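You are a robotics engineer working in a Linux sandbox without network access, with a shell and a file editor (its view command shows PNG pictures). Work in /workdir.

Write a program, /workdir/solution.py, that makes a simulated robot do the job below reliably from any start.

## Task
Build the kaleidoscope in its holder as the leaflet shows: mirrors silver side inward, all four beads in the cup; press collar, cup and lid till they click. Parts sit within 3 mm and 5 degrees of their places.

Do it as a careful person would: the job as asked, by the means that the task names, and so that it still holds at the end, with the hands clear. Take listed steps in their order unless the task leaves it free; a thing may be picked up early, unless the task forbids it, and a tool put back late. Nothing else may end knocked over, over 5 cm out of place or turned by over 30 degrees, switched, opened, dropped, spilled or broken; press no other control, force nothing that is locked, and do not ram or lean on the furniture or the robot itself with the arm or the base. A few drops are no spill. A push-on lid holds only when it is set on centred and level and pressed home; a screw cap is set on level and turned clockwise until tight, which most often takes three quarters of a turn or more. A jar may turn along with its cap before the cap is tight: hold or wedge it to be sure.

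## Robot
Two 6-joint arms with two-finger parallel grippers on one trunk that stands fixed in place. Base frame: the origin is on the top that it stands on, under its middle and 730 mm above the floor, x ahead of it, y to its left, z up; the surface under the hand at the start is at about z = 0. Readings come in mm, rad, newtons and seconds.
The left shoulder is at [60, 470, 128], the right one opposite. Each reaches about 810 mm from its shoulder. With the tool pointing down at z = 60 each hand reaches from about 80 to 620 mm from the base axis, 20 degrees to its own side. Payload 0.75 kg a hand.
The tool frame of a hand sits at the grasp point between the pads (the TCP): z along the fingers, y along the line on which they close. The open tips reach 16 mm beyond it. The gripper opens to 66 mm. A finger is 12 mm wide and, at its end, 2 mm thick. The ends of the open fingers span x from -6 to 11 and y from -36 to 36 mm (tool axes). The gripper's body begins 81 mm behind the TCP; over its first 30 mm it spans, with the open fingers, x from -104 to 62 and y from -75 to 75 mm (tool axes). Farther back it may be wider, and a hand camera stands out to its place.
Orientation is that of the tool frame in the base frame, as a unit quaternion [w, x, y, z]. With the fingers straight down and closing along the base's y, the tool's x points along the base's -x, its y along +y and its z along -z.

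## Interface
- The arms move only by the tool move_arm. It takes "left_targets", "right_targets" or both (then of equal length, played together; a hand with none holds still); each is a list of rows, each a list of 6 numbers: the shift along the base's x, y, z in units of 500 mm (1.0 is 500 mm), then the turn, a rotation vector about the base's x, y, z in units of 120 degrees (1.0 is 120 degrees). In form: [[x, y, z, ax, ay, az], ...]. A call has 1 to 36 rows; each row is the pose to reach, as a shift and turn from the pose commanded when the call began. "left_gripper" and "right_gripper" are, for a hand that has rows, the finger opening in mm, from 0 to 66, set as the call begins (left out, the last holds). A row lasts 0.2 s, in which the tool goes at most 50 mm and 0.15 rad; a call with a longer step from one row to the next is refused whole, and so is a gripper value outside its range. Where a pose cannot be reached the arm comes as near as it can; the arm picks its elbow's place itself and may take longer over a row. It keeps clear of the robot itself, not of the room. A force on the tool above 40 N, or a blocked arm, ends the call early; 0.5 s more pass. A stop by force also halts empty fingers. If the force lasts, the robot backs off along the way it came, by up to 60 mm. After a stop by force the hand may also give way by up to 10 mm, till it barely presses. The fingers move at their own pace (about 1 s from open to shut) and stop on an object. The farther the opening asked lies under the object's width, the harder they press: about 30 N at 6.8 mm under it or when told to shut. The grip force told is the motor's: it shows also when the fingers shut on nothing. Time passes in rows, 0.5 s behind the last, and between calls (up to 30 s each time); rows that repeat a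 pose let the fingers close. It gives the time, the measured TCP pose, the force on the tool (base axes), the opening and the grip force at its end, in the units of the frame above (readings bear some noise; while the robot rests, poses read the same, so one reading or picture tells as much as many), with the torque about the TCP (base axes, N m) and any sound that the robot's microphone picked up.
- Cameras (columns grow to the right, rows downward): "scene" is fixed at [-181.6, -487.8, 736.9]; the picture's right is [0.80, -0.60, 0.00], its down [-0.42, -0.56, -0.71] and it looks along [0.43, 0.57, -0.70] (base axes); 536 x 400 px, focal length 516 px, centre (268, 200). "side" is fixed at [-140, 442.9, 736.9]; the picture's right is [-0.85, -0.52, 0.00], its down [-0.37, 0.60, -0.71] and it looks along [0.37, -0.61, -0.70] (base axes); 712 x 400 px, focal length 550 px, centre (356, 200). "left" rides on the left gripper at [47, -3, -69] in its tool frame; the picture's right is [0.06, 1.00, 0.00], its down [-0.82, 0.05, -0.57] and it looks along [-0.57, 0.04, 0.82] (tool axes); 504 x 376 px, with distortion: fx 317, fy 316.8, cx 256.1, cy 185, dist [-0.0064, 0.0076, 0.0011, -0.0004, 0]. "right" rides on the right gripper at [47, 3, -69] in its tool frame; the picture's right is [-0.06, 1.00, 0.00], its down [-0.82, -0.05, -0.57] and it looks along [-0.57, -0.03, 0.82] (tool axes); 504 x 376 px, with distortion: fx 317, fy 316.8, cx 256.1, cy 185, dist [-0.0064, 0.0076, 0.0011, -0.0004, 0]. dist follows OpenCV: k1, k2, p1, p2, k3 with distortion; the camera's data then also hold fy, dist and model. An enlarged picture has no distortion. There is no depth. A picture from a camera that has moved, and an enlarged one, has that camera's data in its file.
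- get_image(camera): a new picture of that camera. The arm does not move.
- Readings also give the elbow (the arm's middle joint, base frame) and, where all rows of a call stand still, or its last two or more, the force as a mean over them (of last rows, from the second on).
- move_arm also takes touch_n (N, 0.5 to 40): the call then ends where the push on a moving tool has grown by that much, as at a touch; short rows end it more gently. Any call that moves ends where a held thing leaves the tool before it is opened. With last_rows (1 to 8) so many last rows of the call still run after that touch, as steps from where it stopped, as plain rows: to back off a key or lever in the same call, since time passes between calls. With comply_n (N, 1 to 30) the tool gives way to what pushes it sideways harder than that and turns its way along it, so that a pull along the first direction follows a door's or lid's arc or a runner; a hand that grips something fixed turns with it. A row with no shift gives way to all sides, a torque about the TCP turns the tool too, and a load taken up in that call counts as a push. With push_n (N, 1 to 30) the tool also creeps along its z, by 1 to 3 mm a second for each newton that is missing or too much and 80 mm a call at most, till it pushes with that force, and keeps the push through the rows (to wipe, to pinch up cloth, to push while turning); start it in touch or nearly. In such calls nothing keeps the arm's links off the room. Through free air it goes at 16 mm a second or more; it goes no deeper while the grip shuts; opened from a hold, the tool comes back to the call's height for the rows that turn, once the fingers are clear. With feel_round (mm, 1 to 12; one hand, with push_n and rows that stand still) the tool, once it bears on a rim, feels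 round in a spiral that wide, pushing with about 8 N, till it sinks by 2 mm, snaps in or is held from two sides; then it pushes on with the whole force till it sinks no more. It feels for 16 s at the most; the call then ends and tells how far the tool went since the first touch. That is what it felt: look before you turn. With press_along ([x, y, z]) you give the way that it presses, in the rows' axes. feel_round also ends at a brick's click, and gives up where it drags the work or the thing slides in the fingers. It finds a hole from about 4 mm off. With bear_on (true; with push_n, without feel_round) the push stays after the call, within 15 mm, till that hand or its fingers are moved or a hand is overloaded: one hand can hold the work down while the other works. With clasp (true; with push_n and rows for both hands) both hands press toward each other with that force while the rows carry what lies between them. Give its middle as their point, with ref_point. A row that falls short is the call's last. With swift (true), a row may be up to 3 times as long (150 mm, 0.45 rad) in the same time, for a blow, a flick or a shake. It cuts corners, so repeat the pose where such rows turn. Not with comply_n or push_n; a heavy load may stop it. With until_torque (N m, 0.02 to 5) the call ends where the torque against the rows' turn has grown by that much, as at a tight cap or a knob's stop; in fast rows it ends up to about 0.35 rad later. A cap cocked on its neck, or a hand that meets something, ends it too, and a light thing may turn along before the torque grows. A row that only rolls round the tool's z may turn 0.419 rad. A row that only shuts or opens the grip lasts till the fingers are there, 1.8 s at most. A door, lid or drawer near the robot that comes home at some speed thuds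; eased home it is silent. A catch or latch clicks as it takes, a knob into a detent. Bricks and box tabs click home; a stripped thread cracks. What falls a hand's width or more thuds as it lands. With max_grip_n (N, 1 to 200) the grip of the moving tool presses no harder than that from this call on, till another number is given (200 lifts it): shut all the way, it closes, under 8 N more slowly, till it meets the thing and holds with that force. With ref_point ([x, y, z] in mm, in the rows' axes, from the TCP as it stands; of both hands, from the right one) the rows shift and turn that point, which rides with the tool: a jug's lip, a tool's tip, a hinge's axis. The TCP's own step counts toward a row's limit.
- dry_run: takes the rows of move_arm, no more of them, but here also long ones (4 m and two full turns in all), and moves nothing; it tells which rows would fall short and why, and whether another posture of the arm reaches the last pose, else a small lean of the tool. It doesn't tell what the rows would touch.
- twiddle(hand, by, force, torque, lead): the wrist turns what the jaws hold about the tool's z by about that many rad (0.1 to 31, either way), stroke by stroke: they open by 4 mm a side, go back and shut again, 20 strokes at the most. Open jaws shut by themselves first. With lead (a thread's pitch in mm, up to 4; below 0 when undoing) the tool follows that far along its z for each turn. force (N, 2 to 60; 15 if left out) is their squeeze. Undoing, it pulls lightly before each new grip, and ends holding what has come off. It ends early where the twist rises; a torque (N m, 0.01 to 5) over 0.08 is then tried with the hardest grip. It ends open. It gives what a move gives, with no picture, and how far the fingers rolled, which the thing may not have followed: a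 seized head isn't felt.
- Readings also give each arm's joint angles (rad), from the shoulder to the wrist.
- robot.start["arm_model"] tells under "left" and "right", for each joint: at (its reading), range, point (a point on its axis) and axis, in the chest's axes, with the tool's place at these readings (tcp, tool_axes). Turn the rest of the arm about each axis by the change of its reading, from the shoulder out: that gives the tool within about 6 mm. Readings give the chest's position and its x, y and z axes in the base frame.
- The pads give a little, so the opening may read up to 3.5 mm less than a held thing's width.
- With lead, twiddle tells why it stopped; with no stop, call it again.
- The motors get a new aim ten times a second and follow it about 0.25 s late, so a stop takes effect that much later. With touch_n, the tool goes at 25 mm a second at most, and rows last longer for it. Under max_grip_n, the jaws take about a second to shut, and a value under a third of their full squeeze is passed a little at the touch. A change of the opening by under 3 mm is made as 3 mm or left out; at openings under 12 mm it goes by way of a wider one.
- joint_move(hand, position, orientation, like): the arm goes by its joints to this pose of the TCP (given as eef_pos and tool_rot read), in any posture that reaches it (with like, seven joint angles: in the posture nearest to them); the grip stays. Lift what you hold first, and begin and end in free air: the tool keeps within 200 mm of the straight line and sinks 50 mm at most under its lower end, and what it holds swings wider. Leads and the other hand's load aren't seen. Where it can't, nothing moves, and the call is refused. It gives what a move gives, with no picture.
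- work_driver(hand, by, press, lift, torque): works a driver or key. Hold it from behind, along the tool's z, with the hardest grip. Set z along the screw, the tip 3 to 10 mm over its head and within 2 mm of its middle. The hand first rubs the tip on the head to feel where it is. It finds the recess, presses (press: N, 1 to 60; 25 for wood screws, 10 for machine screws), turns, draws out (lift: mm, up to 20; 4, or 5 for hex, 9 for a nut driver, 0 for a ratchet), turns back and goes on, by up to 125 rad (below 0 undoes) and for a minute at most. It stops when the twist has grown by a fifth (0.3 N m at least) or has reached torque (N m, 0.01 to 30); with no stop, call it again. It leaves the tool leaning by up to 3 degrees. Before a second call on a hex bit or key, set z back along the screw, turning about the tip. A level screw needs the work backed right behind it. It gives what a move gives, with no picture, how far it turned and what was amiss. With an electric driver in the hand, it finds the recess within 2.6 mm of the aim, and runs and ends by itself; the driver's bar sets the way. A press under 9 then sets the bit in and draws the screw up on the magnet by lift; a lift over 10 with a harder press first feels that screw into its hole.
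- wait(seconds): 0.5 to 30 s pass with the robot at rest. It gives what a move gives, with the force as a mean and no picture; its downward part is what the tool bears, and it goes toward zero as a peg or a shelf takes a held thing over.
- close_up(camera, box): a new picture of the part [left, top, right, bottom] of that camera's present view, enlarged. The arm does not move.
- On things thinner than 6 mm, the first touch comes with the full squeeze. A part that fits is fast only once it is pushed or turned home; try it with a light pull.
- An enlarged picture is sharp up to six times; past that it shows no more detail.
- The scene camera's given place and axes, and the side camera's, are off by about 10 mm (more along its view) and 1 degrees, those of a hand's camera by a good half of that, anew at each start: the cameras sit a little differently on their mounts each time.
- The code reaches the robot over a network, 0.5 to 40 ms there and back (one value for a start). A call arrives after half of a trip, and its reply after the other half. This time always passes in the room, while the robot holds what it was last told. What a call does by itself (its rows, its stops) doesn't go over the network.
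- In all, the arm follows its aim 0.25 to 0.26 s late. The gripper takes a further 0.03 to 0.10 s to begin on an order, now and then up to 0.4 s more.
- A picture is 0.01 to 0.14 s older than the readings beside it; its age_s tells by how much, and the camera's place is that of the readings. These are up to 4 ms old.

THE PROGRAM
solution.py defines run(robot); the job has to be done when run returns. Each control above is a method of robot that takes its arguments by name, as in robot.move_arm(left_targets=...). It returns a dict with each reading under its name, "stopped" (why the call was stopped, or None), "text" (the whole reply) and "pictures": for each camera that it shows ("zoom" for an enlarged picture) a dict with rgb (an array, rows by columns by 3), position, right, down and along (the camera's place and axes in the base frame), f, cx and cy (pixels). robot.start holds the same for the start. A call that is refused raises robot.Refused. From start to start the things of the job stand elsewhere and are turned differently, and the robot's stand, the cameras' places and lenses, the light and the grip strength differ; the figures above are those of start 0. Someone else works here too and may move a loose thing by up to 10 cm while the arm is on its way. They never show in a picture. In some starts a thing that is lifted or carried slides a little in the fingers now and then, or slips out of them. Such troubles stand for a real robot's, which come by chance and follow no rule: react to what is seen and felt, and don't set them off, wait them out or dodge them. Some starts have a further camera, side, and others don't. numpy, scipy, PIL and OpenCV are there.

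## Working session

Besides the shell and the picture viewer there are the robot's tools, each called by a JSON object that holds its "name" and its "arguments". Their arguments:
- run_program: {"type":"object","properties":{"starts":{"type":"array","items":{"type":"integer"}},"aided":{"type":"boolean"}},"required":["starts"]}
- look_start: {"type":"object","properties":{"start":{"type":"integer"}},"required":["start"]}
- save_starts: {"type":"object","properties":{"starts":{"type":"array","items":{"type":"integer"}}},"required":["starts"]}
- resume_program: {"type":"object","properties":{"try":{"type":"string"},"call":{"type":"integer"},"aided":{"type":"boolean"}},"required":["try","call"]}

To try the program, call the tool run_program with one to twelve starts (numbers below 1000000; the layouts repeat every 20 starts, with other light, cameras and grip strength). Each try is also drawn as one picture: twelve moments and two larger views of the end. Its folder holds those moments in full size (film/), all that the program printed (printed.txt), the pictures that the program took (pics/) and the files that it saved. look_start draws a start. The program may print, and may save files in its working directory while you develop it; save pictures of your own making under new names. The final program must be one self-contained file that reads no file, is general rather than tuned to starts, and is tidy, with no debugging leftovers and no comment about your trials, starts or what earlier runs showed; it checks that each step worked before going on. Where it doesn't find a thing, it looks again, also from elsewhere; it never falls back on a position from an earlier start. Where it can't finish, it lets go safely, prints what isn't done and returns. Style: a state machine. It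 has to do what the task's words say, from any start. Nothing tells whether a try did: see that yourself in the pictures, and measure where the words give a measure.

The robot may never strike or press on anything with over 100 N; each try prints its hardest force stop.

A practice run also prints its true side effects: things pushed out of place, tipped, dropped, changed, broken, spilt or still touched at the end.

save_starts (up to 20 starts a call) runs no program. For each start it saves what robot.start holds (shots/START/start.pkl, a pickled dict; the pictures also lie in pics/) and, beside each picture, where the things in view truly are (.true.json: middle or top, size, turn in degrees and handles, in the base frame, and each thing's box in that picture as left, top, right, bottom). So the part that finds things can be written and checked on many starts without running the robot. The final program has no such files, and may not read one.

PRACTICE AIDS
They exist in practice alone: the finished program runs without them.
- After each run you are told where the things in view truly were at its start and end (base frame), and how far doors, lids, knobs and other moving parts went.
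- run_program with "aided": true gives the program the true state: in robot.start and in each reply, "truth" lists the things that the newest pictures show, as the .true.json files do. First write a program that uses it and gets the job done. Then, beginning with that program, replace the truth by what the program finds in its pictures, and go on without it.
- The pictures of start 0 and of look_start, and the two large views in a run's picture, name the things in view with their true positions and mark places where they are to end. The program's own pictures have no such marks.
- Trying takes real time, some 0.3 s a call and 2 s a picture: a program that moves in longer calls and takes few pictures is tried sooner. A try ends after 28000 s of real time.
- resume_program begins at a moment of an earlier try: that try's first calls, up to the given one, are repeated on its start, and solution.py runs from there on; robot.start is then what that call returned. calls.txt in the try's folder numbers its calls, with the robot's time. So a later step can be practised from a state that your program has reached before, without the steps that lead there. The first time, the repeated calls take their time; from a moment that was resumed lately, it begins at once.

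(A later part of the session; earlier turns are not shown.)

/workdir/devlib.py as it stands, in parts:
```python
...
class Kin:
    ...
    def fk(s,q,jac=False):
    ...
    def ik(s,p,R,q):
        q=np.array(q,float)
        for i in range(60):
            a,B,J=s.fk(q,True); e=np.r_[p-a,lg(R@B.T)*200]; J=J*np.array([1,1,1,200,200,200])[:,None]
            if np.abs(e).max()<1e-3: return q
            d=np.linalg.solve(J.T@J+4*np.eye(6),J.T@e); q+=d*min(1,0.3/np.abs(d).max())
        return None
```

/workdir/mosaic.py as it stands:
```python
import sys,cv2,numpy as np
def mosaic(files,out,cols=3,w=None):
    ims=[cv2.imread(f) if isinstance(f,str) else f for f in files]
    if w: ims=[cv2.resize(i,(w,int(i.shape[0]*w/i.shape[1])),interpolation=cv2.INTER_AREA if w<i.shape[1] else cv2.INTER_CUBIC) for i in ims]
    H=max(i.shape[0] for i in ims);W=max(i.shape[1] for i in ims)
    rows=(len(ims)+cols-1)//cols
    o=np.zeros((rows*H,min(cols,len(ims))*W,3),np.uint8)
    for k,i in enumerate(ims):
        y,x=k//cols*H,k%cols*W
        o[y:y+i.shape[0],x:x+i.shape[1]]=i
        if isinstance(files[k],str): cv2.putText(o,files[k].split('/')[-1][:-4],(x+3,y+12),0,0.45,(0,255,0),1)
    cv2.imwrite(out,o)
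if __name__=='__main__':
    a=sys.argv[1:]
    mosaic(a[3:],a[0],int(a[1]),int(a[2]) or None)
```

{"name": "run_program", "arguments": {"starts": [0,20]}}

```text
start 0: the program ran to its end; ended at 232 s after 222 calls; force stops 0; side effects: none; picture: runs/004_start0/film.png
truly, at the start (base frame, mm): mirror strip middle [213.0, 185.0, 63.0], turned -90.0 degrees; mirror strip middle [213.0, 125.0, 63.0], turned -90.0 degrees; mirror strip middle [213.0, 65.0, 63.0], turned -90.0 degrees; faceted bead middle [128.0, -31.0, 20.0], turned -48.0 degrees; faceted bead middle [258.0, -59.0, 20.0], turned -7.0 degrees; faceted bead middle [88.0, -155.0, 20.0], turned 77.0 degrees; faceted bead middle [163.0, -249.0, 8.0], turned 132.0 degrees; tube collar middle [280.0, 82.0, 26.0], turned -156.0 degrees; bead cup middle [204.0, -131.0, 27.0], turned -166.0 degrees; frosted lid middle [240.0, -237.0, 16.0], turned -55.0 degrees; teal painting smock middle [399.0, -367.0, 24.0], its own corners (two of the hem, then the upper outer ends) [[412.0, -271.0, 5.0], [487.0, -453.0, 3.0], [423.0, -410.0, 8.0], [344.0, -373.0, 3.0]], the middle of its top edge [465.0, -343.0, 1.0], 20% lying open; kaleidoscope tube middle [183.0, -10.0, 58.0], turned -90.0 degrees; kaleidoscope leaflet middle [475.0, -20.0, 133.0], turned -94.0 degrees; kit board middle [163.0, -10.0, 19.0], turned -90.0 degrees; yellow painted t-shirt middle [396.0, 359.0, 32.0], its own corners (two of the hem, then the upper outer ends) [[317.0, 355.0, 1.0], [389.0, 363.0, 1.0], [445.0, 261.0, 1.0], [341.0, 436.0, 1.0]], the middle of its top edge [480.0, 337.0, 5.0], 20% lying open
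truly, at the end (base frame, mm): mirror strip middle [213.0, 185.0, 63.0], turned -90.0 degrees; mirror strip middle [213.0, 125.0, 63.0], turned -90.0 degrees; mirror strip middle [213.0, 65.0, 63.0], turned -90.0 degrees; faceted bead middle [128.0, -31.0, 20.0], turned -48.0 degrees; faceted bead middle [258.0, -59.0, 20.0], turned -7.0 degrees; faceted bead middle [88.0, -155.0, 20.0], turned 77.0 degrees; faceted bead middle [163.0, -249.0, 8.0], turned 132.0 degrees; tube collar middle [280.0, 82.0, 26.0], turned -156.0 degrees; bead cup middle [204.0, -131.0, 27.0], turned -166.0 degrees; frosted lid middle [240.0, -237.0, 16.0], turned -55.0 degrees; teal painting smock middle [399.0, -367.0, 24.0], its own corners (two of the hem, then the upper outer ends) [[412.0, -271.0, 5.0], [487.0, -453.0, 3.0], [423.0, -410.0, 8.0], [344.0, -373.0, 3.0]], the middle of its top edge [465.0, -343.0, 1.0], 20% lying open; kaleidoscope tube middle [183.0, -10.0, 58.0], turned -90.0 degrees; yellow painted t-shirt middle [396.0, 359.0, 32.0], its own corners (two of the hem, then the upper outer ends) [[317.0, 355.0, 1.0], [389.0, 363.0, 1.0], [445.0, 261.0, 1.0], [341.0, 436.0, 1.0]], the middle of its top edge [480.0, 337.0, 5.0], 20% lying open; kit board middle [163.0, -10.0, 19.0], turned -90.0 degrees; kaleidoscope leaflet middle [475.0, -20.0, 133.0], turned -94.0 degrees; fern blotter middle [218.0, -840.0, 18.0], turned 0.0 degrees
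.7   1.14  0.12] F [4.2, 10.0, 2.4] w 65.9 
go right [228.3  -38.41 218.23] err [ 0.5  -0.99 -0.73] [-0.04  0.51 -0.09] F [-4.9, -15.1, -5.9] w 65.9 
go right [230. -10. 230.] err [  1.9   2.6 -10.7] [-1.2   0.5   0.18] F [6.8, 19.1, 6.7] w 65.9 
go right [183.   -10.   186.19] err [-0.5   2.   -9.79] [-1.26  0.35  0.43] F [3.7, 15.0, 3.5] w 65.9 
go right [ 226.06 -120.85  209.81] err [ 0.64  3.95 -5.41] [-0.28  0.54  0.15] F [5.3, 11.3, 2.7] w 65.9 
go right [187.76 -96.61 181.44] err [-0.06  1.41 -3.54] [-0.76  0.26 -0.13] F [3.9, 11.2, 2.6] w 65.9 
go right [215.73 -89.45 189.59] err [-1.03 -1.05  0.21] [-0.33  0.09 -0.  ] F [-4.7, -9.5, -2.9] w 65.9 
go right [230. -10. 230.] err [ 0.7 -0.7 -1.7] [-1.   -0.21 -0.02] F [-4.7, -15.0, -8.7] w 65.9 
go right [183.   -10.   212.38] err [ 0.7   1.9  -9.68] [-2.03 -0.05  0.2 ] F [4.1, 16.0, 5.1] w 65.9 
go right [ 185.57 -172.59  183.97] err [ 0.23  1.49 -0.57] [-1.54 -0.33 -0.23] F [4.1, 8.4, 2.4] w 65.9 
go right [181.68 -59.61 214.08] err [-0.48 -1.69 -0.38] [-0.66 -0.21  0.23] F [-3.0, -9.8, -5.0] w 65.9 
go right [205.66 -69.97 181.64] err [-0.16  1.17 -6.44] [-1.6  -0.17 -0.22] F [3.7, 10.5, 3.0] w 65.9 
go right [230. -10. 230.] err [ 0.3 -0.4 -0.8] [-1.7  -0.08  0.16] F [-6.2, -15.4, -6.3] w 65.9 
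go right [183.   -10.   195.15] err [ -0.6    2.7  -10.55] [-2.76  0.16  0.41] F [3.9, 16.6, 4.1] w 65.9 
go right [ 194.4  -144.83  185.41] err [ 0.5   1.13 -2.11] [-1.92  0.04 -0.04] F [4.2, 7.5, 2.4] w 65.9 
go right [ 221.74 -151.28  205.3 ] err [ 0.36 -2.02 -6.9 ] [-2.46  0.46 -0.2 ] F [0.7, 0.3, -4.2] w 65.9 
go right [ 223.73 -169.4   181.74] err [-1.43 -1.6   0.46] [-1.51 -0.29 -0.  ] F [-4.0, -7.0, -4.5] w 65.9 
go right [230. -10. 230.] err [  -4.2 -129.5  -38. ] [ 10.1    8.5  102.07] F [-4.0, -7.8, -2.8] w 65.9 
go right [183.   -10.   211.32] err [  39.3  -127.3   -22.12] [ 10.27   8.59 102.22] F [3.8, 5.3, 3.3] w 65.9 
go right [ 171.36 -132.57  196.29] err [  36.44 -125.93  -20.39] [  3.98   4.34 103.46] F [4.5, 5.1, 2.8] w 65.9 
go right [ 183.37 -149.27  216.71] err [  36.13 -128.23  -24.31] [ -3.34  13.02 102.58] F [-0.5, 0.8, -5.8] w 65.9 
go right [206.67 -80.45 204.71] err [  36.23 -129.05  -21.81] [ 16.67   8.78 101.58] F [-6.4, -6.4, -3.1] w 65.9 
go right [ 230. -110.  260.] err [  18.2 -101.5  -73.3] [ -15.54   10.79 -129.32] F [6.4, 7.5, 2.5] w 65.9 
go right [ 300. -400.  300.] err [  15.1 -101.2  -72.8] [ -14.81   12.23 -129.44] F [-6.7, 1.8, -4.5] w 65.9 
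pics 162.9264132976532

start 20: the program ran to its end; ended at 235 s after 222 calls; force stops 0; side effects: none; picture: runs/004_start20/film.png
truly, at the start (base frame, mm): mirror strip middle [213.0, 185.0, 63.0], turned -90.0 degrees; mirror strip middle [213.0, 125.0, 63.0], turned -90.0 degrees; mirror strip middle [213.0, 65.0, 63.0], turned -90.0 degrees; faceted bead middle [128.0, -31.0, 20.0], turned -48.0 degrees; faceted bead middle [258.0, -59.0, 20.0], turned -7.0 degrees; faceted bead middle [88.0, -155.0, 20.0], turned 77.0 degrees; faceted bead middle [163.0, -249.0, 8.0], turned 132.0 degrees; tube collar middle [280.0, 82.0, 26.0], turned -156.0 degrees; bead cup middle [204.0, -131.0, 27.0], turned -166.0 degrees; frosted lid middle [240.0, -237.0, 16.0], turned -55.0 degrees; kaleidoscope leaflet middle [475.0, -20.0, 133.0], turned -94.0 degrees; kaleidoscope tube middle [183.0, -10.0, 58.0], turned -90.0 degrees; kit board middle [163.0, -10.0, 19.0], turned -90.0 degrees; teal painting smock middle [399.0, -367.0, 24.0], its own corners (two of the hem, then the upper outer ends) [[412.0, -271.0, 5.0], [487.0, -453.0, 3.0], [424.0, -410.0, 8.0], [344.0, -373.0, 3.0]], the middle of its top edge [465.0, -343.0, 1.0], 20% lying open; yellow painted t-shirt middle [396.0, 359.0, 32.0], its own corners (two of the hem, then the upper outer ends) [[317.0, 355.0, 1.0], [389.0, 363.0, 1.0], [445.0, 261.0, 1.0], [341.0, 436.0, 1.0]], the middle of its top edge [480.0, 337.0, 5.0], 20% lying open
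truly, at the end (base frame, mm): mirror strip middle [213.0, 185.0, 63.0], turned -90.0 degrees; mirror strip middle [213.0, 125.0, 63.0], turned -90.0 degrees; mirror strip middle [213.0, 65.0, 63.0], turned -90.0 degrees; faceted bead middle [128.0, -31.0, 20.0], turned -48.0 degrees; faceted bead middle [258.0, -59.0, 20.0], turned -7.0 degrees; faceted bead middle [88.0, -155.0, 20.0], turned 77.0 degrees; faceted bead middle [163.0, -249.0, 8.0], turned 132.0 degrees; tube collar middle [280.0, 82.0, 26.0], turned -156.0 degrees; bead cup middle [204.0, -131.0, 27.0], turned -166.0 degrees; frosted lid middle [240.0, -237.0, 16.0], turned -55.0 degrees; teal painting smock middle [399.0, -367.0, 24.0], its own corners (two of the hem, then the upper outer ends) [[412.0, -271.0, 5.0], [487.0, -453.0, 3.0], [424.0, -410.0, 8.0], [344.0, -373.0, 3.0]], the middle of its top edge [465.0, -343.0, 1.0], 20% lying open; yellow painted t-shirt middle [396.0, 359.0, 32.0], its own corners (two of the hem, then the upper outer ends) [[317.0, 355.0, 1.0], [389.0, 363.0, 1.0], [445.0, 261.0, 1.0], [341.0, 436.0, 1.0]], the middle of its top edge [480.0, 337.0, 5.0], 20% lying open; fern blotter middle [218.0, -840.0, 18.0], turned 0.0 degrees
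[-0.83  1.42 -0.41] F [3.6, 9.3, 2.2] w 65.9 
go right [228.3  -38.41 218.23] err [-0.1  -2.59 -0.23] [-0.21  0.81 -0.37] F [-3.9, -15.3, -7.6] w 65.9 
go right [230. -10. 230.] err [  1.4   1.7 -10.1] [-1.07  0.8  -0.08] F [6.9, 18.8, 6.4] w 65.9 
go right [183.   -10.   186.19] err [-1.2   0.7  -7.89] [-1.03  0.69  0.07] F [3.6, 15.9, 3.8] w 65.9 
go right [ 226.06 -120.85  209.81] err [-0.76  2.55 -4.81] [-0.32  0.63 -0.01] F [3.9, 12.4, 0.9] w 65.9 
go right [187.76 -96.61 181.44] err [ 0.44 -1.39 -3.04] [-0.69  0.66  0.03] F [3.9, 10.1, 3.4] w 65.9 
go right [215.73 -89.45 189.59] err [-1.63 -3.25  0.81] [-0.05  0.19 -0.4 ] F [-5.3, -11.2, -4.3] w 65.9 
go right [230. -10. 230.] err [-0.6 -1.9 -0.6] [-0.53 -0.21 -0.02] F [-5.5, -14.7, -6.6] w 65.9 
go right [183.   -10.   212.38] err [-0.1   1.6  -8.08] [-1.73 -0.25  0.2 ] F [4.1, 16.2, 5.0] w 65.9 
go right [ 185.57 -172.59  183.97] err [-2.07 -0.11  0.03] [-0.84 -0.4  -0.13] F [4.4, 7.0, 2.1] w 65.9 
go right [181.68 -59.61 214.08] err [-1.08 -3.49 -0.18] [-0.29 -0.54 -0.26] F [-2.7, -9.9, -6.0] w 65.9 
go right [205.66 -69.97 181.64] err [-0.86 -0.63 -4.34] [-1.54  0.05 -0.21] F [3.7, 10.5, 2.2] w 65.9 
go right [230. -10. 230.] err [-0.8 -1.4 -0.3] [-1.54 -0.57  0.32] F [-6.0, -14.9, -7.7] w 65.9 
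go right [183.   -10.   195.15] err [-0.5   0.1  -8.25] [-2.59 -0.32  0.49] F [4.7, 16.0, 3.8] w 65.9 
go right [ 194.4  -144.83  185.41] err [ 0.2  -0.87 -1.01] [-1.94 -0.08 -0.38] F [4.2, 6.6, 2.2] w 65.9 
go right [ 221.74 -151.28  205.3 ] err [-0.94 -3.32 -4.8 ] [-2.04  0.56 -0.42] F [0.1, 0.0, -4.1] w 65.9 
go right [ 223.73 -169.4   181.74] err [-2.53 -3.5   2.06] [-1.35 -0.45 -0.02] F [-4.3, -6.0, -3.2] w 65.9 
go right [230. -10. 230.] err [  -4.8 -131.6  -37.1] [  9.6    8.28 102.62] F [-4.1, -7.2, -3.1] w 65.9 
go right [183.   -10.   211.32] err [  38.   -129.7   -22.22] [  9.89   8.31 102.6 ] F [3.1, 5.8, 3.0] w 65.9 
go right [ 171.36 -132.57  196.29] err [  35.54 -128.43  -20.49] [  3.38   3.86 103.4 ] F [3.9, 6.0, 2.9] w 65.9 
go right [ 183.37 -149.27  216.71] err [  35.23 -130.13  -25.21] [ -3.64  12.69 103.08] F [-1.3, 0.1, -6.2] w 65.9 
go right [206.67 -80.45 204.71] err [  35.43 -131.55  -23.21] [ 16.33   8.21 101.74] F [-6.0, -5.7, -3.9] w 65.9 
go right [ 230. -110.  260.] err [  17.9 -104.1  -74.2] [ -15.25   10.65 -129.65] F [6.3, 7.3, 2.2] w 65.9 
go right [ 300. -400.  300.] err [  15.5 -103.4  -71.1] [ -14.4    12.1  -129.74] F [-7.8, 1.7, -5.1] w 65.9 
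pics 165.3854467868805
```

```bash
cd /workdir; ls runs; head -52 runs/004_start0/printed.txt; grep -v "^go" runs/004_start0/printed.txt; tail -66 runs/004_start0/printed.txt | awk 'NR%3==0'
```

```text
002_start0
003_start0
004_start0
004_start20
go right [ 300. -400.  300.] err [3.3 1.4 2.1] [ 0.11 -0.11  0.  ] F [6.3, 1.9, 3.5] w 65.9 
go left [183. -10. 220.] err [-3.3  2.1  4.4] [-0.69 -0.46 -0.34] F [-0.1, -1.0, 4.1] w 65.9 
go left [184. -10. 220.] err [-4.1  1.7  2.2] [-0.57 -0.23 -0.23] F [-2.6, 10.1, -2.7] w 65.9 
go left [185. -10. 220.] err [-3.4  1.9  0.9] [-0.34 -0.23  0.  ] F [-3.7, 12.3, -5.5] w 65.9 
go left [186. -10. 220.] err [-4.2  1.9  1. ] [-0.34 -0.23  0.  ] F [-2.8, 11.7, -5.4] w 65.9 
go left [187. -10. 220.] err [-3.2  2.2  0.6] [-0.34 -0.23  0.  ] F [-3.5, 13.8, -6.6] w 65.9 
go left [188. -10. 220.] err [-3.3  2.   0.6] [-0.23 -0.23  0.  ] F [-4.0, 15.5, -6.8] w 65.9 
go left [189. -10. 220.] err [-3.1  2.1  0.6] [-0.23 -0.23  0.  ] F [-0.5, 1.4, 1.1] w 65.9 
go left [190. -10. 220.] err [-3.3  1.6  0.8] [-0.23 -0.23  0.  ] F [-2.5, 10.5, -4.3] w 65.9 
go left [191. -10. 220.] err [-2.7  2.1  0.8] [-0.23 -0.23  0.  ] F [-1.9, 8.2, -2.9] w 65.9 
go left [190. -10. 220.] err [-1.7  2.1  0.7] [-0.23 -0.23  0.  ] F [-1.3, 4.3, -0.7] w 65.9 
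go left [189. -10. 220.] err [-0.7  2.   0.6] [-0.23 -0.23  0.  ] F [-0.7, 2.2, 1.1] w 65.9 
go left [188. -10. 220.] err [-0.5  1.9  0.6] [-0.23 -0.23 -0.11] F [-1.5, 6.3, -2.9] w 65.9 
go left [187. -10. 220.] err [-0.1  1.8  0.5] [-0.23 -0.23 -0.11] F [0.0, -1.8, 2.4] w 65.9 
go left [186. -10. 220.] err [0.4 1.4 0.2] [-0.11 -0.34 -0.11] F [0.5, -1.5, 0.8] w 65.9 
go left [185. -10. 220.] err [ 0.   1.  -0.5] [-0.11 -0.34 -0.11] F [2.7, -8.6, 4.9] w 65.9 
go left [184. -10. 220.] err [ 0.5  0.9 -0.6] [ 0.   -0.34 -0.11] F [-0.4, 0.5, -1.0] w 65.9 
go left [183. -10. 220.] err [ 0.4  0.8 -0.8] [ 0.   -0.34 -0.11] F [2.5, -9.0, 5.2] w 65.9 
go left [183.  -9. 220.] err [ 0.1  0.1 -2.8] [ 0.23 -0.23  0.  ] F [4.5, -12.2, 5.9] w 65.9 
go left [183.  -8. 220.] err [-0.3 -0.1 -5.6] [ 0.46 -0.11  0.  ] F [4.4, -14.6, 6.2] w 65.9 
go left [183.  -7. 220.] err [-0.4 -0.6 -8.4] [ 0.8  -0.11  0.  ] F [4.6, -18.0, 6.6] w 65.9 
go left [183.  -6. 220.] err [-0.6 -1.  -9. ] [0.92 0.   0.  ] F [5.0, -17.4, 5.1] w 65.9 
go left [183.  -5. 220.] err [-1.  -0.9 -9.4] [0.92 0.   0.  ] F [5.0, -19.3, 5.8] w 65.9 
go left [183.  -4. 220.] err [-1.1 -0.3 -9. ] [0.92 0.   0.  ] F [4.1, -19.1, 4.9] w 65.9 
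go left [183.  -3. 220.] err [-1.1 -1.1 -8.8] [ 0.92 -0.11  0.  ] F [4.5, -18.2, 4.4] w 65.9 
go left [183.  -2. 220.] err [-1.5 -0.8 -8.3] [ 0.92 -0.11  0.  ] F [4.5, -16.7, 6.5] w 65.9 
go left [183.  -3. 220.] err [-1.5  0.3 -8.2] [ 0.92 -0.11  0.  ] F [0.4, -1.7, -2.1] w 65.9 
go left [183.  -4. 220.] err [-1.3  1.1 -7.1] [ 0.69 -0.11  0.  ] F [-1.9, 6.9, -6.0] w 65.9 
go left [183.  -5. 220.] err [-1.3  1.8 -5.9] [ 0.46 -0.23  0.  ] F [-2.6, 7.3, -5.2] w 65.9 
go left [183.  -6. 220.] err [-1.   2.4 -2.9] [ 0.34 -0.23  0.  ] F [-3.2, 10.1, -6.7] w 65.9 
go left [183.  -7. 220.] err [-1.3  3.  -2.2] [ 0.23 -0.23  0.  ] F [-3.1, 11.1, -5.9] w 65.9 
go left [183.  -8. 220.] err [-0.8  2.8  0.3] [-0.23 -0.34  0.  ] F [-2.8, 14.8, -7.2] w 65.9 
go left [183.  -9. 220.] err [-0.5  3.2  0.9] [-0.23 -0.34  0.  ] F [-3.4, 15.1, -7.4] w 65.9 
go left [183. -10. 220.] err [-0.5  2.7  0.6] [-0.23 -0.34  0.  ] F [-3.6, 16.1, -6.6] w 65.9 
go left [183. -10. 221.] err [-0.5  2.6 -0.3] [-0.23 -0.34  0.  ] F [-4.2, 14.5, -6.0] w 65.9 
go left [183. -10. 222.] err [-0.5  3.1 -0.7] [-0.11 -0.34  0.  ] F [-3.7, 15.0, -7.1] w 65.9 
go left [183. -10. 223.] err [-0.3  2.4  0.5] [-0.11 -0.34  0.  ] F [-2.2, 6.6, -3.1] w 65.9 
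go left [183. -10. 224.] err [-0.5  2.8 -0.2] [ 0.   -0.34  0.  ] F [-3.5, 14.5, -6.6] w 65.9 
go left [183. -10. 225.] err [-0.4  2.7 -0.3] [-0.11 -0.34  0.  ] F [-3.2, 15.2, -8.2] w 65.9 
go left [183. -10. 226.] err [-0.4  2.4  0.1] [-0.11 -0.34  0.  ] F [-4.0, 15.0, -7.4] w 65.9 
go left [183. -10. 227.] err [-0.4  2.6 -0.4] [-0.11 -0.34  0.  ] F [-3.2, 13.9, -7.6] w 65.9 
go left [183. -10. 228.] err [-0.6  2.8  0.2] [-0.11 -0.34  0.  ] F [-3.4, 15.5, -7.9] w 65.9 
go left [183. -10. 227.] err [-0.6  2.7  1.2] [-0.11 -0.34  0.  ] F [-0.7, 2.9, 0.4] w 65.9 
go left [183. -10. 226.] err [-0.3  2.2  2. ] [-0.34 -0.34  0.  ] F [-0.6, 4.2, 0.7] w 65.9 
go left [183. -10. 225.] err [-0.3  2.2  2.9] [-0.34 -0.34  0.  ] F [-0.8, 3.1, -1.1] w 65.9 
go left [183. -10. 224.] err [-0.2  1.7  3.7] [-0.46 -0.46  0.  ] F [0.4, -2.2, 3.9] w 65.9 
go left [183. -10. 223.] err [-0.2  1.7  0.7] [-0.11 -0.34  0.  ] F [2.5, -7.4, 4.9] w 65.9 
go left [183. -10. 222.] err [-0.4  1.5  0.2] [-0.11 -0.34  0.  ] F [2.6, -7.8, 5.7] w 65.9 
go left [183. -10. 221.] err [-0.3  1.3  0.7] [-0.11 -0.34 -0.11] F [3.0, -8.0, 5.6] w 65.9 
go left [183. -10. 220.] err [-0.3  1.   0. ] [-0.11 -0.34 -0.11] F [3.2, -8.2, 4.9] w 65.9 
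go left [183.25 -10.26 221.28] err [-0.55  2.56  0.22] [ 0.34 -0.07 -0.07] F [-3.8, 15.5, -6.6] w 65.9 
go left [189.52  -5.26 216.48] err [-1.72 -0.74 -8.18] [ 1.33 -0.08  0.42] F [4.7, -18.1, 6.1] w 65.9 
moves 144.72931265830994
pics 162.9264132976532
go left [183.   -10.   195.34] err [-1.9  -0.5  -8.84] [1.15 0.   0.  ] F [4.8, -18.3, 3.6] w 65.9 
go left [181.64 170.1  182.32] err [-0.74 -0.9   1.58] [-0.38 -0.35  0.39] F [4.8, -7.7, 1.2] w 65.9 
go left [210.84 150.65 209.09] err [-2.74 -0.65 -0.79] [0.88 1.78 0.17] F [2.5, -11.0, 2.7] w 65.9 
go left [230. -10. 230.] err [-0.4  2.4  1.2] [-0.27  0.85  0.23] F [-6.2, 17.3, -7.9] w 65.9 
go left [228.83 103.42 219.25] err [-7.13 -7.82 -7.25] [-3.05 -1.08  0.34] F [6.5, -14.6, 4.4] w 65.9 
go left [183.   -10.   200.97] err [ -8.8   -7.1  -12.37] [ 2.58 -4.77 -0.06] F [3.6, -18.7, 4.6] w 65.9 
go left [201.2   83.32 187.9 ] err [-9.7  -1.72 -1.  ] [ 1.7  -4.65 -0.09] F [-3.3, 9.5, -3.9] w 65.9 
go left [210.27  95.62 212.85] err [-7.27 -7.02 -6.15] [ 6.67 -1.81  0.78] F [4.1, -10.9, 3.2] w 65.9 
go left [230. -10. 230.] err [-43.2 101.8 -28.8] [  -3.52  -19.28 -115.94] F [-2.6, 8.4, -4.8] w 65.9 
go left [181.5   21.18 197.77] err [11.3  64.42 -2.87] [  -5.07   15.73 -116.6 ] F [-4.4, 8.6, -4.5] w 65.9 
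go left [300. 400. 300.] err [ -84.8 -175.3  -98.6] [-26.74  33.71 120.19] F [-0.7, 4.8, -1.2] w 65.9 stopped in row 4 (left hand): the arm was blocked; the commanded pose is now the measured one
go right [ 186.63 -135.03  200.96] err [ 0.07  3.63 -3.06] [-0.62 -0.51 -0.1 ] F [4.9, 9.3, 1.7] w 65.9 
go right [230. -10. 230.] err [ 0.4 -1.1 -0.8] [-0.16  0.97 -0.32] F [-5.2, -14.8, -7.5] w 65.9 
go right [ 226.5  -152.86  175.54] err [ 0.4   1.56 -2.24] [-0.7   1.14  0.12] F [4.2, 10.0, 2.4] w 65.9 
go right [183.   -10.   186.19] err [-0.5   2.   -9.79] [-1.26  0.35  0.43] F [3.7, 15.0, 3.5] w 65.9 
go right [215.73 -89.45 189.59] err [-1.03 -1.05  0.21] [-0.33  0.09 -0.  ] F [-4.7, -9.5, -2.9] w 65.9 
go right [ 185.57 -172.59  183.97] err [ 0.23  1.49 -0.57] [-1.54 -0.33 -0.23] F [4.1, 8.4, 2.4] w 65.9 
go right [230. -10. 230.] err [ 0.3 -0.4 -0.8] [-1.7  -0.08  0.16] F [-6.2, -15.4, -6.3] w 65.9 
go right [ 221.74 -151.28  205.3 ] err [ 0.36 -2.02 -6.9 ] [-2.46  0.46 -0.2 ] F [0.7, 0.3, -4.2] w 65.9 
go right [183.   -10.   211.32] err [  39.3  -127.3   -22.12] [ 10.27   8.59 102.22] F [3.8, 5.3, 3.3] w 65.9 
go right [206.67 -80.45 204.71] err [  36.23 -129.05  -21.81] [ 16.67   8.78 101.58] F [-6.4, -6.4, -3.1] w 65.9 
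pics 162.9264132976532
```

```bash
cd /workdir && cat > an1.py <<'E'
from devlib import *
np.set_printoptions(precision=1,suppress=True,linewidth=200)
for run in ['004_start0']:
    st,mv=pickle.load(open(f'runs/{run}/moves.pkl','rb'))
    K={h:Kin(st,h) for h in('left','right')}
    prev=None
    for i,(h,p,R,r,k) in enumerate(mv[:112]):
        q=np.array(r[h+'_joint angles'])[K[h].k]
        a,B,J=K[h].fk(q,True); t=r[h+'_tool_rot']; Rm=Rot.from_quat([*t[1:],t[0]]).as_matrix()
        qc=K[h].ik(p,R,q); qm=K[h].ik(np.array(r[h+'_eef_pos']),Rm,q)
        tau=J.T@np.r_[np.array(r[h+'_contact_force'])/1000,r[h+'_moment']]
        if prev is not None and (i<27 or (i>50 and i%3==0)): print(i,'fk',a-r[h+'_eef_pos'],'dqc',(qc-prev)*1e3,'e',(q-qc)*1e3,'tau',tau*10, k.get('step',''),k.get('hold',''))
        prev=qc
E
python3 an1.py
```

```text
1 fk [ 0.3 -0.1 -0.5] dqc [-2.   1.3 -2.3 -0.   0.9 -2. ] e [  8.2 -20.6  28.9  -3.8 -17.    3.9] tau [ 0.1  1.7 20.7  1.  19.   0.2]  
2 fk [ 0.  -0.1 -0.2] dqc [-2.   1.3 -2.3 -0.   0.9 -2. ] e [  7.2 -19.9  31.1  -3.8 -18.    5.8] tau [ 2.7 12.6 31.6  1.9 23.   0. ]  
3 fk [-0.2  0.   0.3] dqc [-2.   1.4 -2.3 -0.   0.9 -1.9] e [  9.1 -21.3  31.4  -3.8 -16.9   7.8] tau [-1.1 13.7 31.1  0.3 22.4  0.3]  
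4 fk [ 0.2  0.1 -0.3] dqc [-1.9  1.4 -2.3 -0.   1.  -1.9] e [  6.1 -20.7  33.8  -3.8 -17.9   6.7] tau [-0.4 17.1 37.1  0.8 26.2  0. ]  
5 fk [ 0.5 -0.1 -0.1] dqc [-1.9  1.4 -2.4 -0.   1.  -1.9] e [  6.  -17.1  27.1  -3.8 -13.8   6.7] tau [-0.5 16.3 39.8  0.6 29.5  0.2]  
6 fk [ 0.2  0.  -0.1] dqc [-1.9  1.4 -2.4 -0.   1.  -1.9] e [  6.  -18.5  29.5  -3.8 -14.8   4.6] tau [ 0.6 -5.4  0.2  1.2  4.3 -0. ]  
7 fk [0.6 0.2 0.3] dqc [-1.9  1.4 -2.4 -0.   1.  -1.9] e [  5.9 -16.9  24.9  -3.8 -12.8   5.6] tau [-1.4 10.6 26.9 -0.2 21.   0. ]  
8 fk [0.4 0.1 0.3] dqc [-1.9  1.4 -2.4 -0.   1.  -1.9] e [  4.9 -18.3  27.4  -3.8 -13.8   5.5] tau [-1.7  6.7 20.4  0.2 17.   0.2]  
9 fk [0.4 0.1 0.4] dqc [ 1.9 -1.4  2.4  0.  -1.   1.9] e [  2.9 -16.9  24.9  -3.8 -12.8   3.6] tau [ 1.2  0.3  9.3  0.7 10.  -0.5]  
10 fk [0.4 0.2 0.5] dqc [ 1.9 -1.4  2.4  0.  -1.   1.9] e [  1.  -15.5  22.5  -3.8 -11.8   1.6] tau [ 0.6 -6.   1.6  0.8  6.2 -0.1]  
11 fk [0.2 0.  0.5] dqc [ 1.9 -1.4  2.4  0.  -1.   1.9] e [  1.  -14.1  20.1  -3.8 -10.8  -0.3] tau [-0.7  7.7 16.9  0.2 12.4 -0.2]  
12 fk [ 0.4 -0.   0.6] dqc [ 1.9 -1.4  2.4  0.  -1.   1.9] e [  0.1 -12.7  17.8  -3.8  -9.9  -2.3] tau [ 2.6 -9.6 -8.9  1.7 -2.9 -0.3]  
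13 fk [-0.1  0.1  0.9] dqc [ 1.9 -1.4  2.3  0.  -1.   1.9] e [  0.1 -11.3  15.4  -3.8  -8.9  -2.2] tau [ 0.1 -2.1 -4.2  0.4 -2.8 -0.6]  
14 fk [-0.6  0.1  1. ] dqc [ 2.  -1.4  2.3  0.  -0.9  1.9] e [ 2.2 -9.9 15.1 -3.8 -9.  -1.2] tau [ -2.1 -13.9 -24.9   0.  -16.   -0.1]  
15 fk [-0.2  0.5  0.5] dqc [ 2.  -1.3  2.3  0.  -0.9  2. ] e [ 0.2 -8.6 14.9 -3.8 -8.  -1.1] tau [ 1.4  4.7  4.   1.1  1.4 -0.1]  
16 fk [-0.5  0.2  0.7] dqc [ 2.  -1.3  2.3  0.  -0.9  2. ] e [ 1.3 -7.2 12.6 -3.8 -7.1 -1.1] tau [ -0.5 -14.7 -25.9   0.4 -16.2  -0.4]  
17 fk [-0.3  0.1  0.6] dqc [-0.5 -5.1  8.7 -0.  -3.5 -0.5] e [ 1.8 -2.1 10.9 -3.8 -7.6  0.4] tau [ -6.1 -15.4 -33.4  -2.1 -23.6  -0.5]  
18 fk [ 0.  -0.3  0.5] dqc [-0.5 -5.1  8.6 -0.  -3.5 -0.5] e [ 2.3  3.  12.4 -3.8 -9.1  1. ] tau [ -2.8 -15.3 -38.1  -0.9 -28.3  -0.3]  
19 fk [-0.1  0.1  0.6] dqc [-0.5 -5.   8.5 -0.  -3.4 -0.5] e [ 2.8  8.  12.9 -3.8 -7.7  1.5] tau [ -0.1 -14.2 -44.    0.3 -34.3   0.2]  
20 fk [-0.1  0.3 -0.5] dqc [-0.5 -5.   8.3 -0.  -3.4 -0.5] e [ 3.3 10.  15.6 -3.8 -9.3  2. ] tau [ -2.2  -8.6 -40.4  -0.7 -34.4  -0.4]  
21 fk [ 0.   0.2 -0.2] dqc [-0.5 -4.9  8.2 -0.  -3.3 -0.5] e [ 3.8 11.  14.3 -3.8 -8.   2.5] tau [ -0.3  -9.6 -44.4   0.3 -37.1   0.1]  
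22 fk [-0.2 -0.1 -0.8] dqc [-0.5 -4.9  8.1 -0.  -3.2 -0.5] e [  4.3   7.9  20.2  -3.8 -11.8   3. ] tau [  3.8  -5.7 -41.8   2.2 -36.6  -0. ]  
23 fk [-0.2 -0.1 -0. ] dqc [-0.5 -4.8  8.  -0.  -3.2 -0.5] e [ 4.8 10.7 12.1 -3.8 -8.6  3.5] tau [  0.8  -4.1 -39.5   0.8 -35.5  -0. ]  
24 fk [-0.2  0.  -0. ] dqc [-0.5 -4.8  8.  -0.  -3.1 -0.5] e [ 5.3  8.5 14.2 -3.8 -8.4  4. ] tau [ -1.  -14.7 -42.8  -0.  -31.8  -0. ]  
25 fk [-0.2 -0.1 -0.1] dqc [ 0.5  4.8 -8.   0.   3.1  0.5] e [  4.8   3.7  22.1  -3.8 -11.6   3.5] tau [-0.   9.9  1.7  0.5 -5.4  0.2]  
26 fk [-0.3 -0.2 -0.6] dqc [ 0.5  4.8 -8.   0.   3.2  0.5] e [  4.3  -1.1  28.2  -3.8 -14.8   3. ] tau [ 0.6 20.6 25.8  0.4 11.5  0. ]  
51 fk [-0.2 -0.2  0.4] dqc [ 86.8  -5.6  60.1  -2.6 -43.2  79.6] e [ 9.5  8.6 13.2 -6.7 -7.1  9.4] tau [  4.1 -12.9 -45.5   2.2 -34.2  -0.5] 40 0
54 fk [-0.5 -0.1  0.1] dqc [ 37.8  28.2 -52.    6.2  55.4  41.7] e [  2.8 -15.3  25.3  -5.7 -10.2   1. ] tau [-2.  22.4 43.  -0.9 29.1 -0.5] 5 0
57 fk [ 0.3  0.  -0.2] dqc [-40.  -66.7  96.5 -23.1 -54.  -71.2] e [ 0.5 12.8  5.4 -3.2 -1.9  9.9] tau [ -2.  -12.7 -41.3   0.5 -31.    0.1] 40 0
60 fk [-0.2 -0.3  0.1] dqc [ -67.4 -125.8  207.3    5.3 -115.2  -48.7] e [  6.1  15.9   0.9 -10.3   2.    7.8] tau [  3.5  -9.3 -40.2   1.2 -31.2   0.2] 5 0
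63 fk [-0.2 -0.3 -0.2] dqc [ 45.8  23.6 -65.  -16.3  78.   97.7] e [  6.4 -16.   32.   -4.5 -14.2   4.8] tau [ 2.4 15.8 33.   1.7 21.8 -0.7] 40 0
66 fk [0.3 0.3 0.2] dqc [  22.4   94.1 -229.7  -25.2  132.1   10. ] e [ -0.4 -24.7  44.2  -1.4 -23.    4.2] tau [ 1.3 23.5 41.4  1.6 31.1 -0.7] 5 0
69 fk [0.2 0.3 0.6] dqc [ -22.4 -129.8  239.1   -7.7 -155.6  -64. ] e [ 4.6 16.2 -0.9 -6.4  5.  10.8] tau [ -1.8  -7.6 -42.2   0.3 -34.7   0.2] 40 1
72 fk [-0.1 -0.  -0.1] dqc [  76.9 -108.   159.1  -16.7  -68.6   57.5] e [ 3.3 11.8  4.8 -4.6 -1.9  6.4] tau [ -0.8  -7.  -39.1   0.4 -30.5   0.2] 5 1
75 fk [ 0.6  0.1 -0. ] dqc [-18.7 -25.9  89.3  20.3 -97.    6.7] e [ 4.4  9.2 13.6 -9.6 -6.1  3.9] tau [ -4.8 -11.3 -45.2  -2.8 -35.   -0.1] 40 1
78 fk [ 0.2 -0.1 -0.1] dqc [ 25.9  13.4  70.9 -61.  -80.1   3.2] e [  0.9 -18.7  15.9  -1.7  -6.    3.8] tau [ -0.1 -21.1 -16.9   0.4  -2.9  -0.1] 5 1
81 fk [-0.6 -0.  -0.1] dqc [ -33.4  104.8 -156.2    1.1   94.8  -21.2] e [  4.  -20.3  36.   -6.1 -16.1   6.7] tau [-4.8 17.5 40.2 -2.2 30.5  0.3] 40 1
84 fk [-0.5  0.2 -0.2] dqc [ -14.5 -139.2  267.2   -3.9  -90.5  -30.8] e [ 6.2 11.5  6.2 -3.  -0.6  6.2] tau [  4.9  -7.7 -39.4   2.5 -28.3   0.4] 5 1
87 fk [-0.6 -0.2  0.3] dqc [  9.5  24.3 -14.   17.6 -65.   47. ] e [  3.2 -15.2  23.5  -7.3  -2.5   2.5] tau [-4.1 19.8 43.9 -1.6 35.  -0.4] 40 1
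90 fk [-0.  -0.5  0.5] dqc [  13.2 -219.6  384.5  -27.3 -187.5    0.1] e [ 2.4 12.9  3.1 -6.1  0.8  5.4] tau [  1.2  -1.2 -35.6   1.4 -27.7  -0.3] 5 4
93 fk [-0.1  0.2  0.4] dqc [ -4.8   4.9  11.1  -8.  -12.8 -15.1] e [ 3.1  3.8  8.5  1.9 -0.3  9.7] tau [  1.6  -8.7 -31.3   1.  -22.9   0.1] 40 4
96 fk [-0.3 -0.3  0.2] dqc [  17.9  -43.7  200.9  -23.  -189.9    3.6] e [ 0.5 14.1  7.   1.6  1.1  2.6] tau [  0.7  -8.1 -42.4   1.  -34.1  -0.1] 5 4
99 fk [-0.3  0.   0. ] dqc [-70.2 -62.7  71.4  54.  -79.3 -78.5] e [ 0.9  9.3 11.5 -7.4 -6.   7.2] tau [  2.9  -6.6 -39.8   0.7 -33.2   0.3] 40 4
102 fk [-0.2  0.   0.1] dqc [  33.  -121.7  203.9   -2.4  -97.3   45.9] e [ 2.9 12.1  6.7 -4.4 -0.9  3.8] tau [ -1.7 -11.8 -44.7  -0.3 -34.5   0. ] 5 4
105 fk [0.2 0.2 0.1] dqc [   5.7   42.1 -124.3  -20.8   46.7   11.3] e [  1.9 -17.1  30.3  -4.4 -13.8   4.6] tau [ 1.2 22.9 42.2  1.2 34.1 -0.4] 40 4
108 fk [-0.5 -0.5 -0.3] dqc [-37.6  13.5 -30.8  34.3 -10.6   7.3] e [  6.5 -13.4  25.1  -7.1  -6.5   4.9] tau [ 2.5  3.7 19.9 -0.3 20.1 -0.1] 5 4
111 fk [-0.6 -0.3 -0.3] dqc [-133.5  -35.1   38.4  193.6  197.6 -107.8] e [  2.8  12.7   4.6  -4.4 -11.   11.8] tau [ -4.7  -5.4 -38.4   0.6 -33.5   0.3]  
```

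```bash
cd /workdir && cat > an2.py <<'E'
from devlib import *
from scipy.optimize import least_squares
np.set_printoptions(precision=1,suppress=True,linewidth=200)
for run in ['004_start0','004_start20']:
  st,mv=pickle.load(open(f'runs/{run}/moves.pkl','rb'))
  for H in('left','right'):
    K=Kin(st,H); D=[]; prev=None
    t=st[H+'_tool_rot']; R0=Rot.from_quat([*t[1:],t[0]]).as_matrix()
    for i,(h,p,R,r,k) in enumerate(mv):
        if h!=H: continue
        q=np.array(r[h+'_joint angles'])[K.k]
        if np.linalg.norm(p-r[h+'_eef_pos'])>25: break
        qc=K.ik(p,R,q)
        if qc is None: prev=None; continue
        if prev is not None: D.append((i,p,R,q,qc,qc-prev,K.fk(qc,True)[2],k))
        prev=qc
    def res(x,full=False):
        o=[]
        for i,p,R,q,qc,dq,J,k in D:
            d=np.linalg.solve(J,np.r_[x[:3],R@x[3:6]/1e3])
            e=(q-qc-d)*1e3+x[6:12]*np.sign(dq)-x[12:18]
            o.append(np.where(np.abs(dq)*1e3>2.5*np.array([4,15,12,4,6,4]),e,np.nan if full else 0))
        return np.array(o) if full else np.r_[np.ravel(o),x[12:]*0.3]
    s=least_squares(res,np.zeros(18),loss='soft_l1'); print(run,H,len(D),s.x[:6],s.x[6:12],s.x[12:])
    r=res(s.x,True); print(' rms',np.sqrt(np.nanmean(r**2,0)),'med',np.nanmedian(np.abs(r),0))
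    if run=='004_start0' and H=='left':
        for d,e in list(zip(D,r))[50::3]: print(d[0],d[5]*1e3,e,d[7])
E
python3 an2.py
```

```text
004_start0 left 133 [-10.4  -5.8  10.5  45.  -51.5  24.1] [ 0.9 14.1  9.4  2.8  3.9  2.5] [-34.3  30.8  -1.5  32.3  35.3  -0. ]
 rms [17.8 16.  24.5 29.3 21.  12.8] med [2.8 3.5 6.3 3.3 3.7 4.3]
51 [ 86.8  -5.6  60.1  -2.6 -43.2  79.6] [  4.2   nan  15.8   nan -10.8  -0.2] {'step': 40, 'hold': 0}
54 [ 37.8  28.2 -52.    6.2  55.4  41.7] [-1.3  nan  4.6  nan -2.8 -2.9] {'step': 5, 'hold': 0}
57 [-40.  -66.7  96.5 -23.1 -54.  -71.2] [-5.4  3.8 -7.2 -1.3  5.1 -2.2] {'step': 40, 'hold': 0}
60 [ -67.4 -125.8  207.3    5.3 -115.2  -48.7] [ -0.3   6.  -10.    nan   8.5  -5.3] {'step': 5, 'hold': 0}
63 [ 45.8  23.6 -65.  -16.3  78.   97.7] [  0.6   nan  18.8   3.4 -12.5   0.8] {'step': 40, 'hold': 0}
66 [  22.4   94.1 -229.7  -25.2  132.1   10. ] [ -3.9  -9.3  15.    6.5 -10.1   4.3] {'step': 5, 'hold': 0}
69 [ -22.4 -129.8  239.1   -7.7 -155.6  -64. ] [ -1.2   5.5 -10.9   nan  10.9  -1.7] {'step': 40, 'hold': 1}
72 [  76.9 -108.   159.1  -16.7  -68.6   57.5] [-3.5 -9.3 13.7  3.  -9.2 -2.1] {'step': 5, 'hold': 1}
75 [-18.7 -25.9  89.3  20.3 -97.    6.7] [-1.2  nan  2.3  0.1  0.7  nan] {'step': 40, 'hold': 1}
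78 [ 25.9  13.4  70.9 -61.  -80.1   3.2] [-2.1  nan  3.3  1.5 -0.9  nan] {'step': 5, 'hold': 1}
81 [ -33.4  104.8 -156.2    1.1   94.8  -21.2] [-0.2 -0.4  0.8  nan -0.1  0.3] {'step': 40, 'hold': 1}
84 [ -14.5 -139.2  267.2   -3.9  -90.5  -30.8] [ -1.8  -1.8   3.3   nan  -1.1 -10.2] {'step': 5, 'hold': 1}
87 [  9.5  24.3 -14.   17.6 -65.   47. ] [ nan  nan  nan  5.9  0.8 -2.9] {'step': 40, 'hold': 1}
90 [  13.2 -219.6  384.5  -27.3 -187.5    0.1] [-4.7 -1.5  2.3 -2.2  0.1  nan] {'step': 5, 'hold': 4}
93 [ -4.8   4.9  11.1  -8.  -12.8 -15.1] [ nan  nan  nan  nan  nan -3.4] {'step': 40, 'hold': 4}
96 [  17.9  -43.7  200.9  -23.  -189.9    3.6] [-2.5  3.3 -4.8  5.3  6.2  nan] {'step': 5, 'hold': 4}
99 [-70.2 -62.7  71.4  54.  -79.3 -78.5] [-5.2 -0.8 -0.4  1.9  2.1 -6.7] {'step': 40, 'hold': 4}
102 [  33.  -121.7  203.9   -2.4  -97.3   45.9] [-2.8 -5.4  7.7  nan -3.2 -3.4] {'step': 5, 'hold': 4}
105 [   5.7   42.1 -124.3  -20.8   46.7   11.3] [ nan  0.9 -4.2  2.8  2.5  5.4] {'step': 40, 'hold': 4}
108 [-37.6  13.5 -30.8  34.3 -10.6   7.3] [  2.1   nan -11.7   1.2   nan   nan] {'step': 5, 'hold': 4}
111 [-133.5  -35.1   38.4  193.6  197.6 -107.8] [ 0.3  nan -3.6 -8.6  3.8  2.7] {}
114 [  179.6   528.  -1027.2  -222.2   171.7 -1356.8] [ 28.1   0.1   0.  -78.6  -5.9   8.5] {}
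117 [ -88.8  262.4 -410.2  337.1  -76.4  -51.1] [ 26.3  -7.2   7.4 -71.4 -10.5  14.3] {}
120 [  89.5 -125.3  362.3    0.1 -237.    89.4] [ 15.2  14.9 -24.3   nan  22.3   4.9] {}
123 [-100.7 -221.7  398.2  204.8 -409.9  -57.9] [ 36.1 -32.7  44.9 -52.  -86.1  28.3] {}
126 [-125.4 -402.8  574.   -19.8 -102.1 -124.5] [ 43.3  -3.4  11.4 -61.6 -31.9  35. ] {}
129 [  33.   378.4 -754.7  -48.1  279.4 1082.5] [  27.3   94.6 -171.8  -37.6   75.9    5.2] {}
132 [  40.    97.1  -70.8  172.7 -159.1  -22. ] [ 27.3  18.2 -22.4 -28.9   5.   14.5] {}
004_start0 right 24 [ -0.7   0.2   8.1  -8.3 -12.4  -2.7] [ 1.7 12.1  8.7  3.1  4.1  2.3] [-1.1 18.7 11.7 -0.6 -5.8  0. ]
 rms [2.2 4.  3.7 1.8 3.4 3. ] med [1.9 2.3 2.4 1.4 1.8 1.7]
004_start20 left 133 [-13.3  -2.3  16.3  38.3 -43.4  30.2] [ 0.8 14.8  9.4  3.3  4.1  3.1] [-34.9  42.4  -2.9  24.8  16.9  -0. ]
 rms [17.3 16.4 23.2 26.7 22.2 12.2] med [2.5 3.2 3.3 2.5 2.9 3.2]
004_start20 right 24 [ -3.8  -0.6   8.4 -10.9 -10.4  -5.8] [ 1.3 12.1  8.2  3.1  4.7  2.7] [-7.1 18.  10.2  0.5 -4.7 -0. ]
 rms [2.5 4.4 4.1 2.7 5.  2.3] med [2.  2.8 2.6 1.  2.8 1.6]
```

```bash
cd /workdir && python3 mosaic.py pics/a.png 3 0 $(ls runs/004_start20/pics/*.png | grep -v /000_ | sed -n '1p;5p;6p;10p;25p;29p')
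```

```text
(no output)
```

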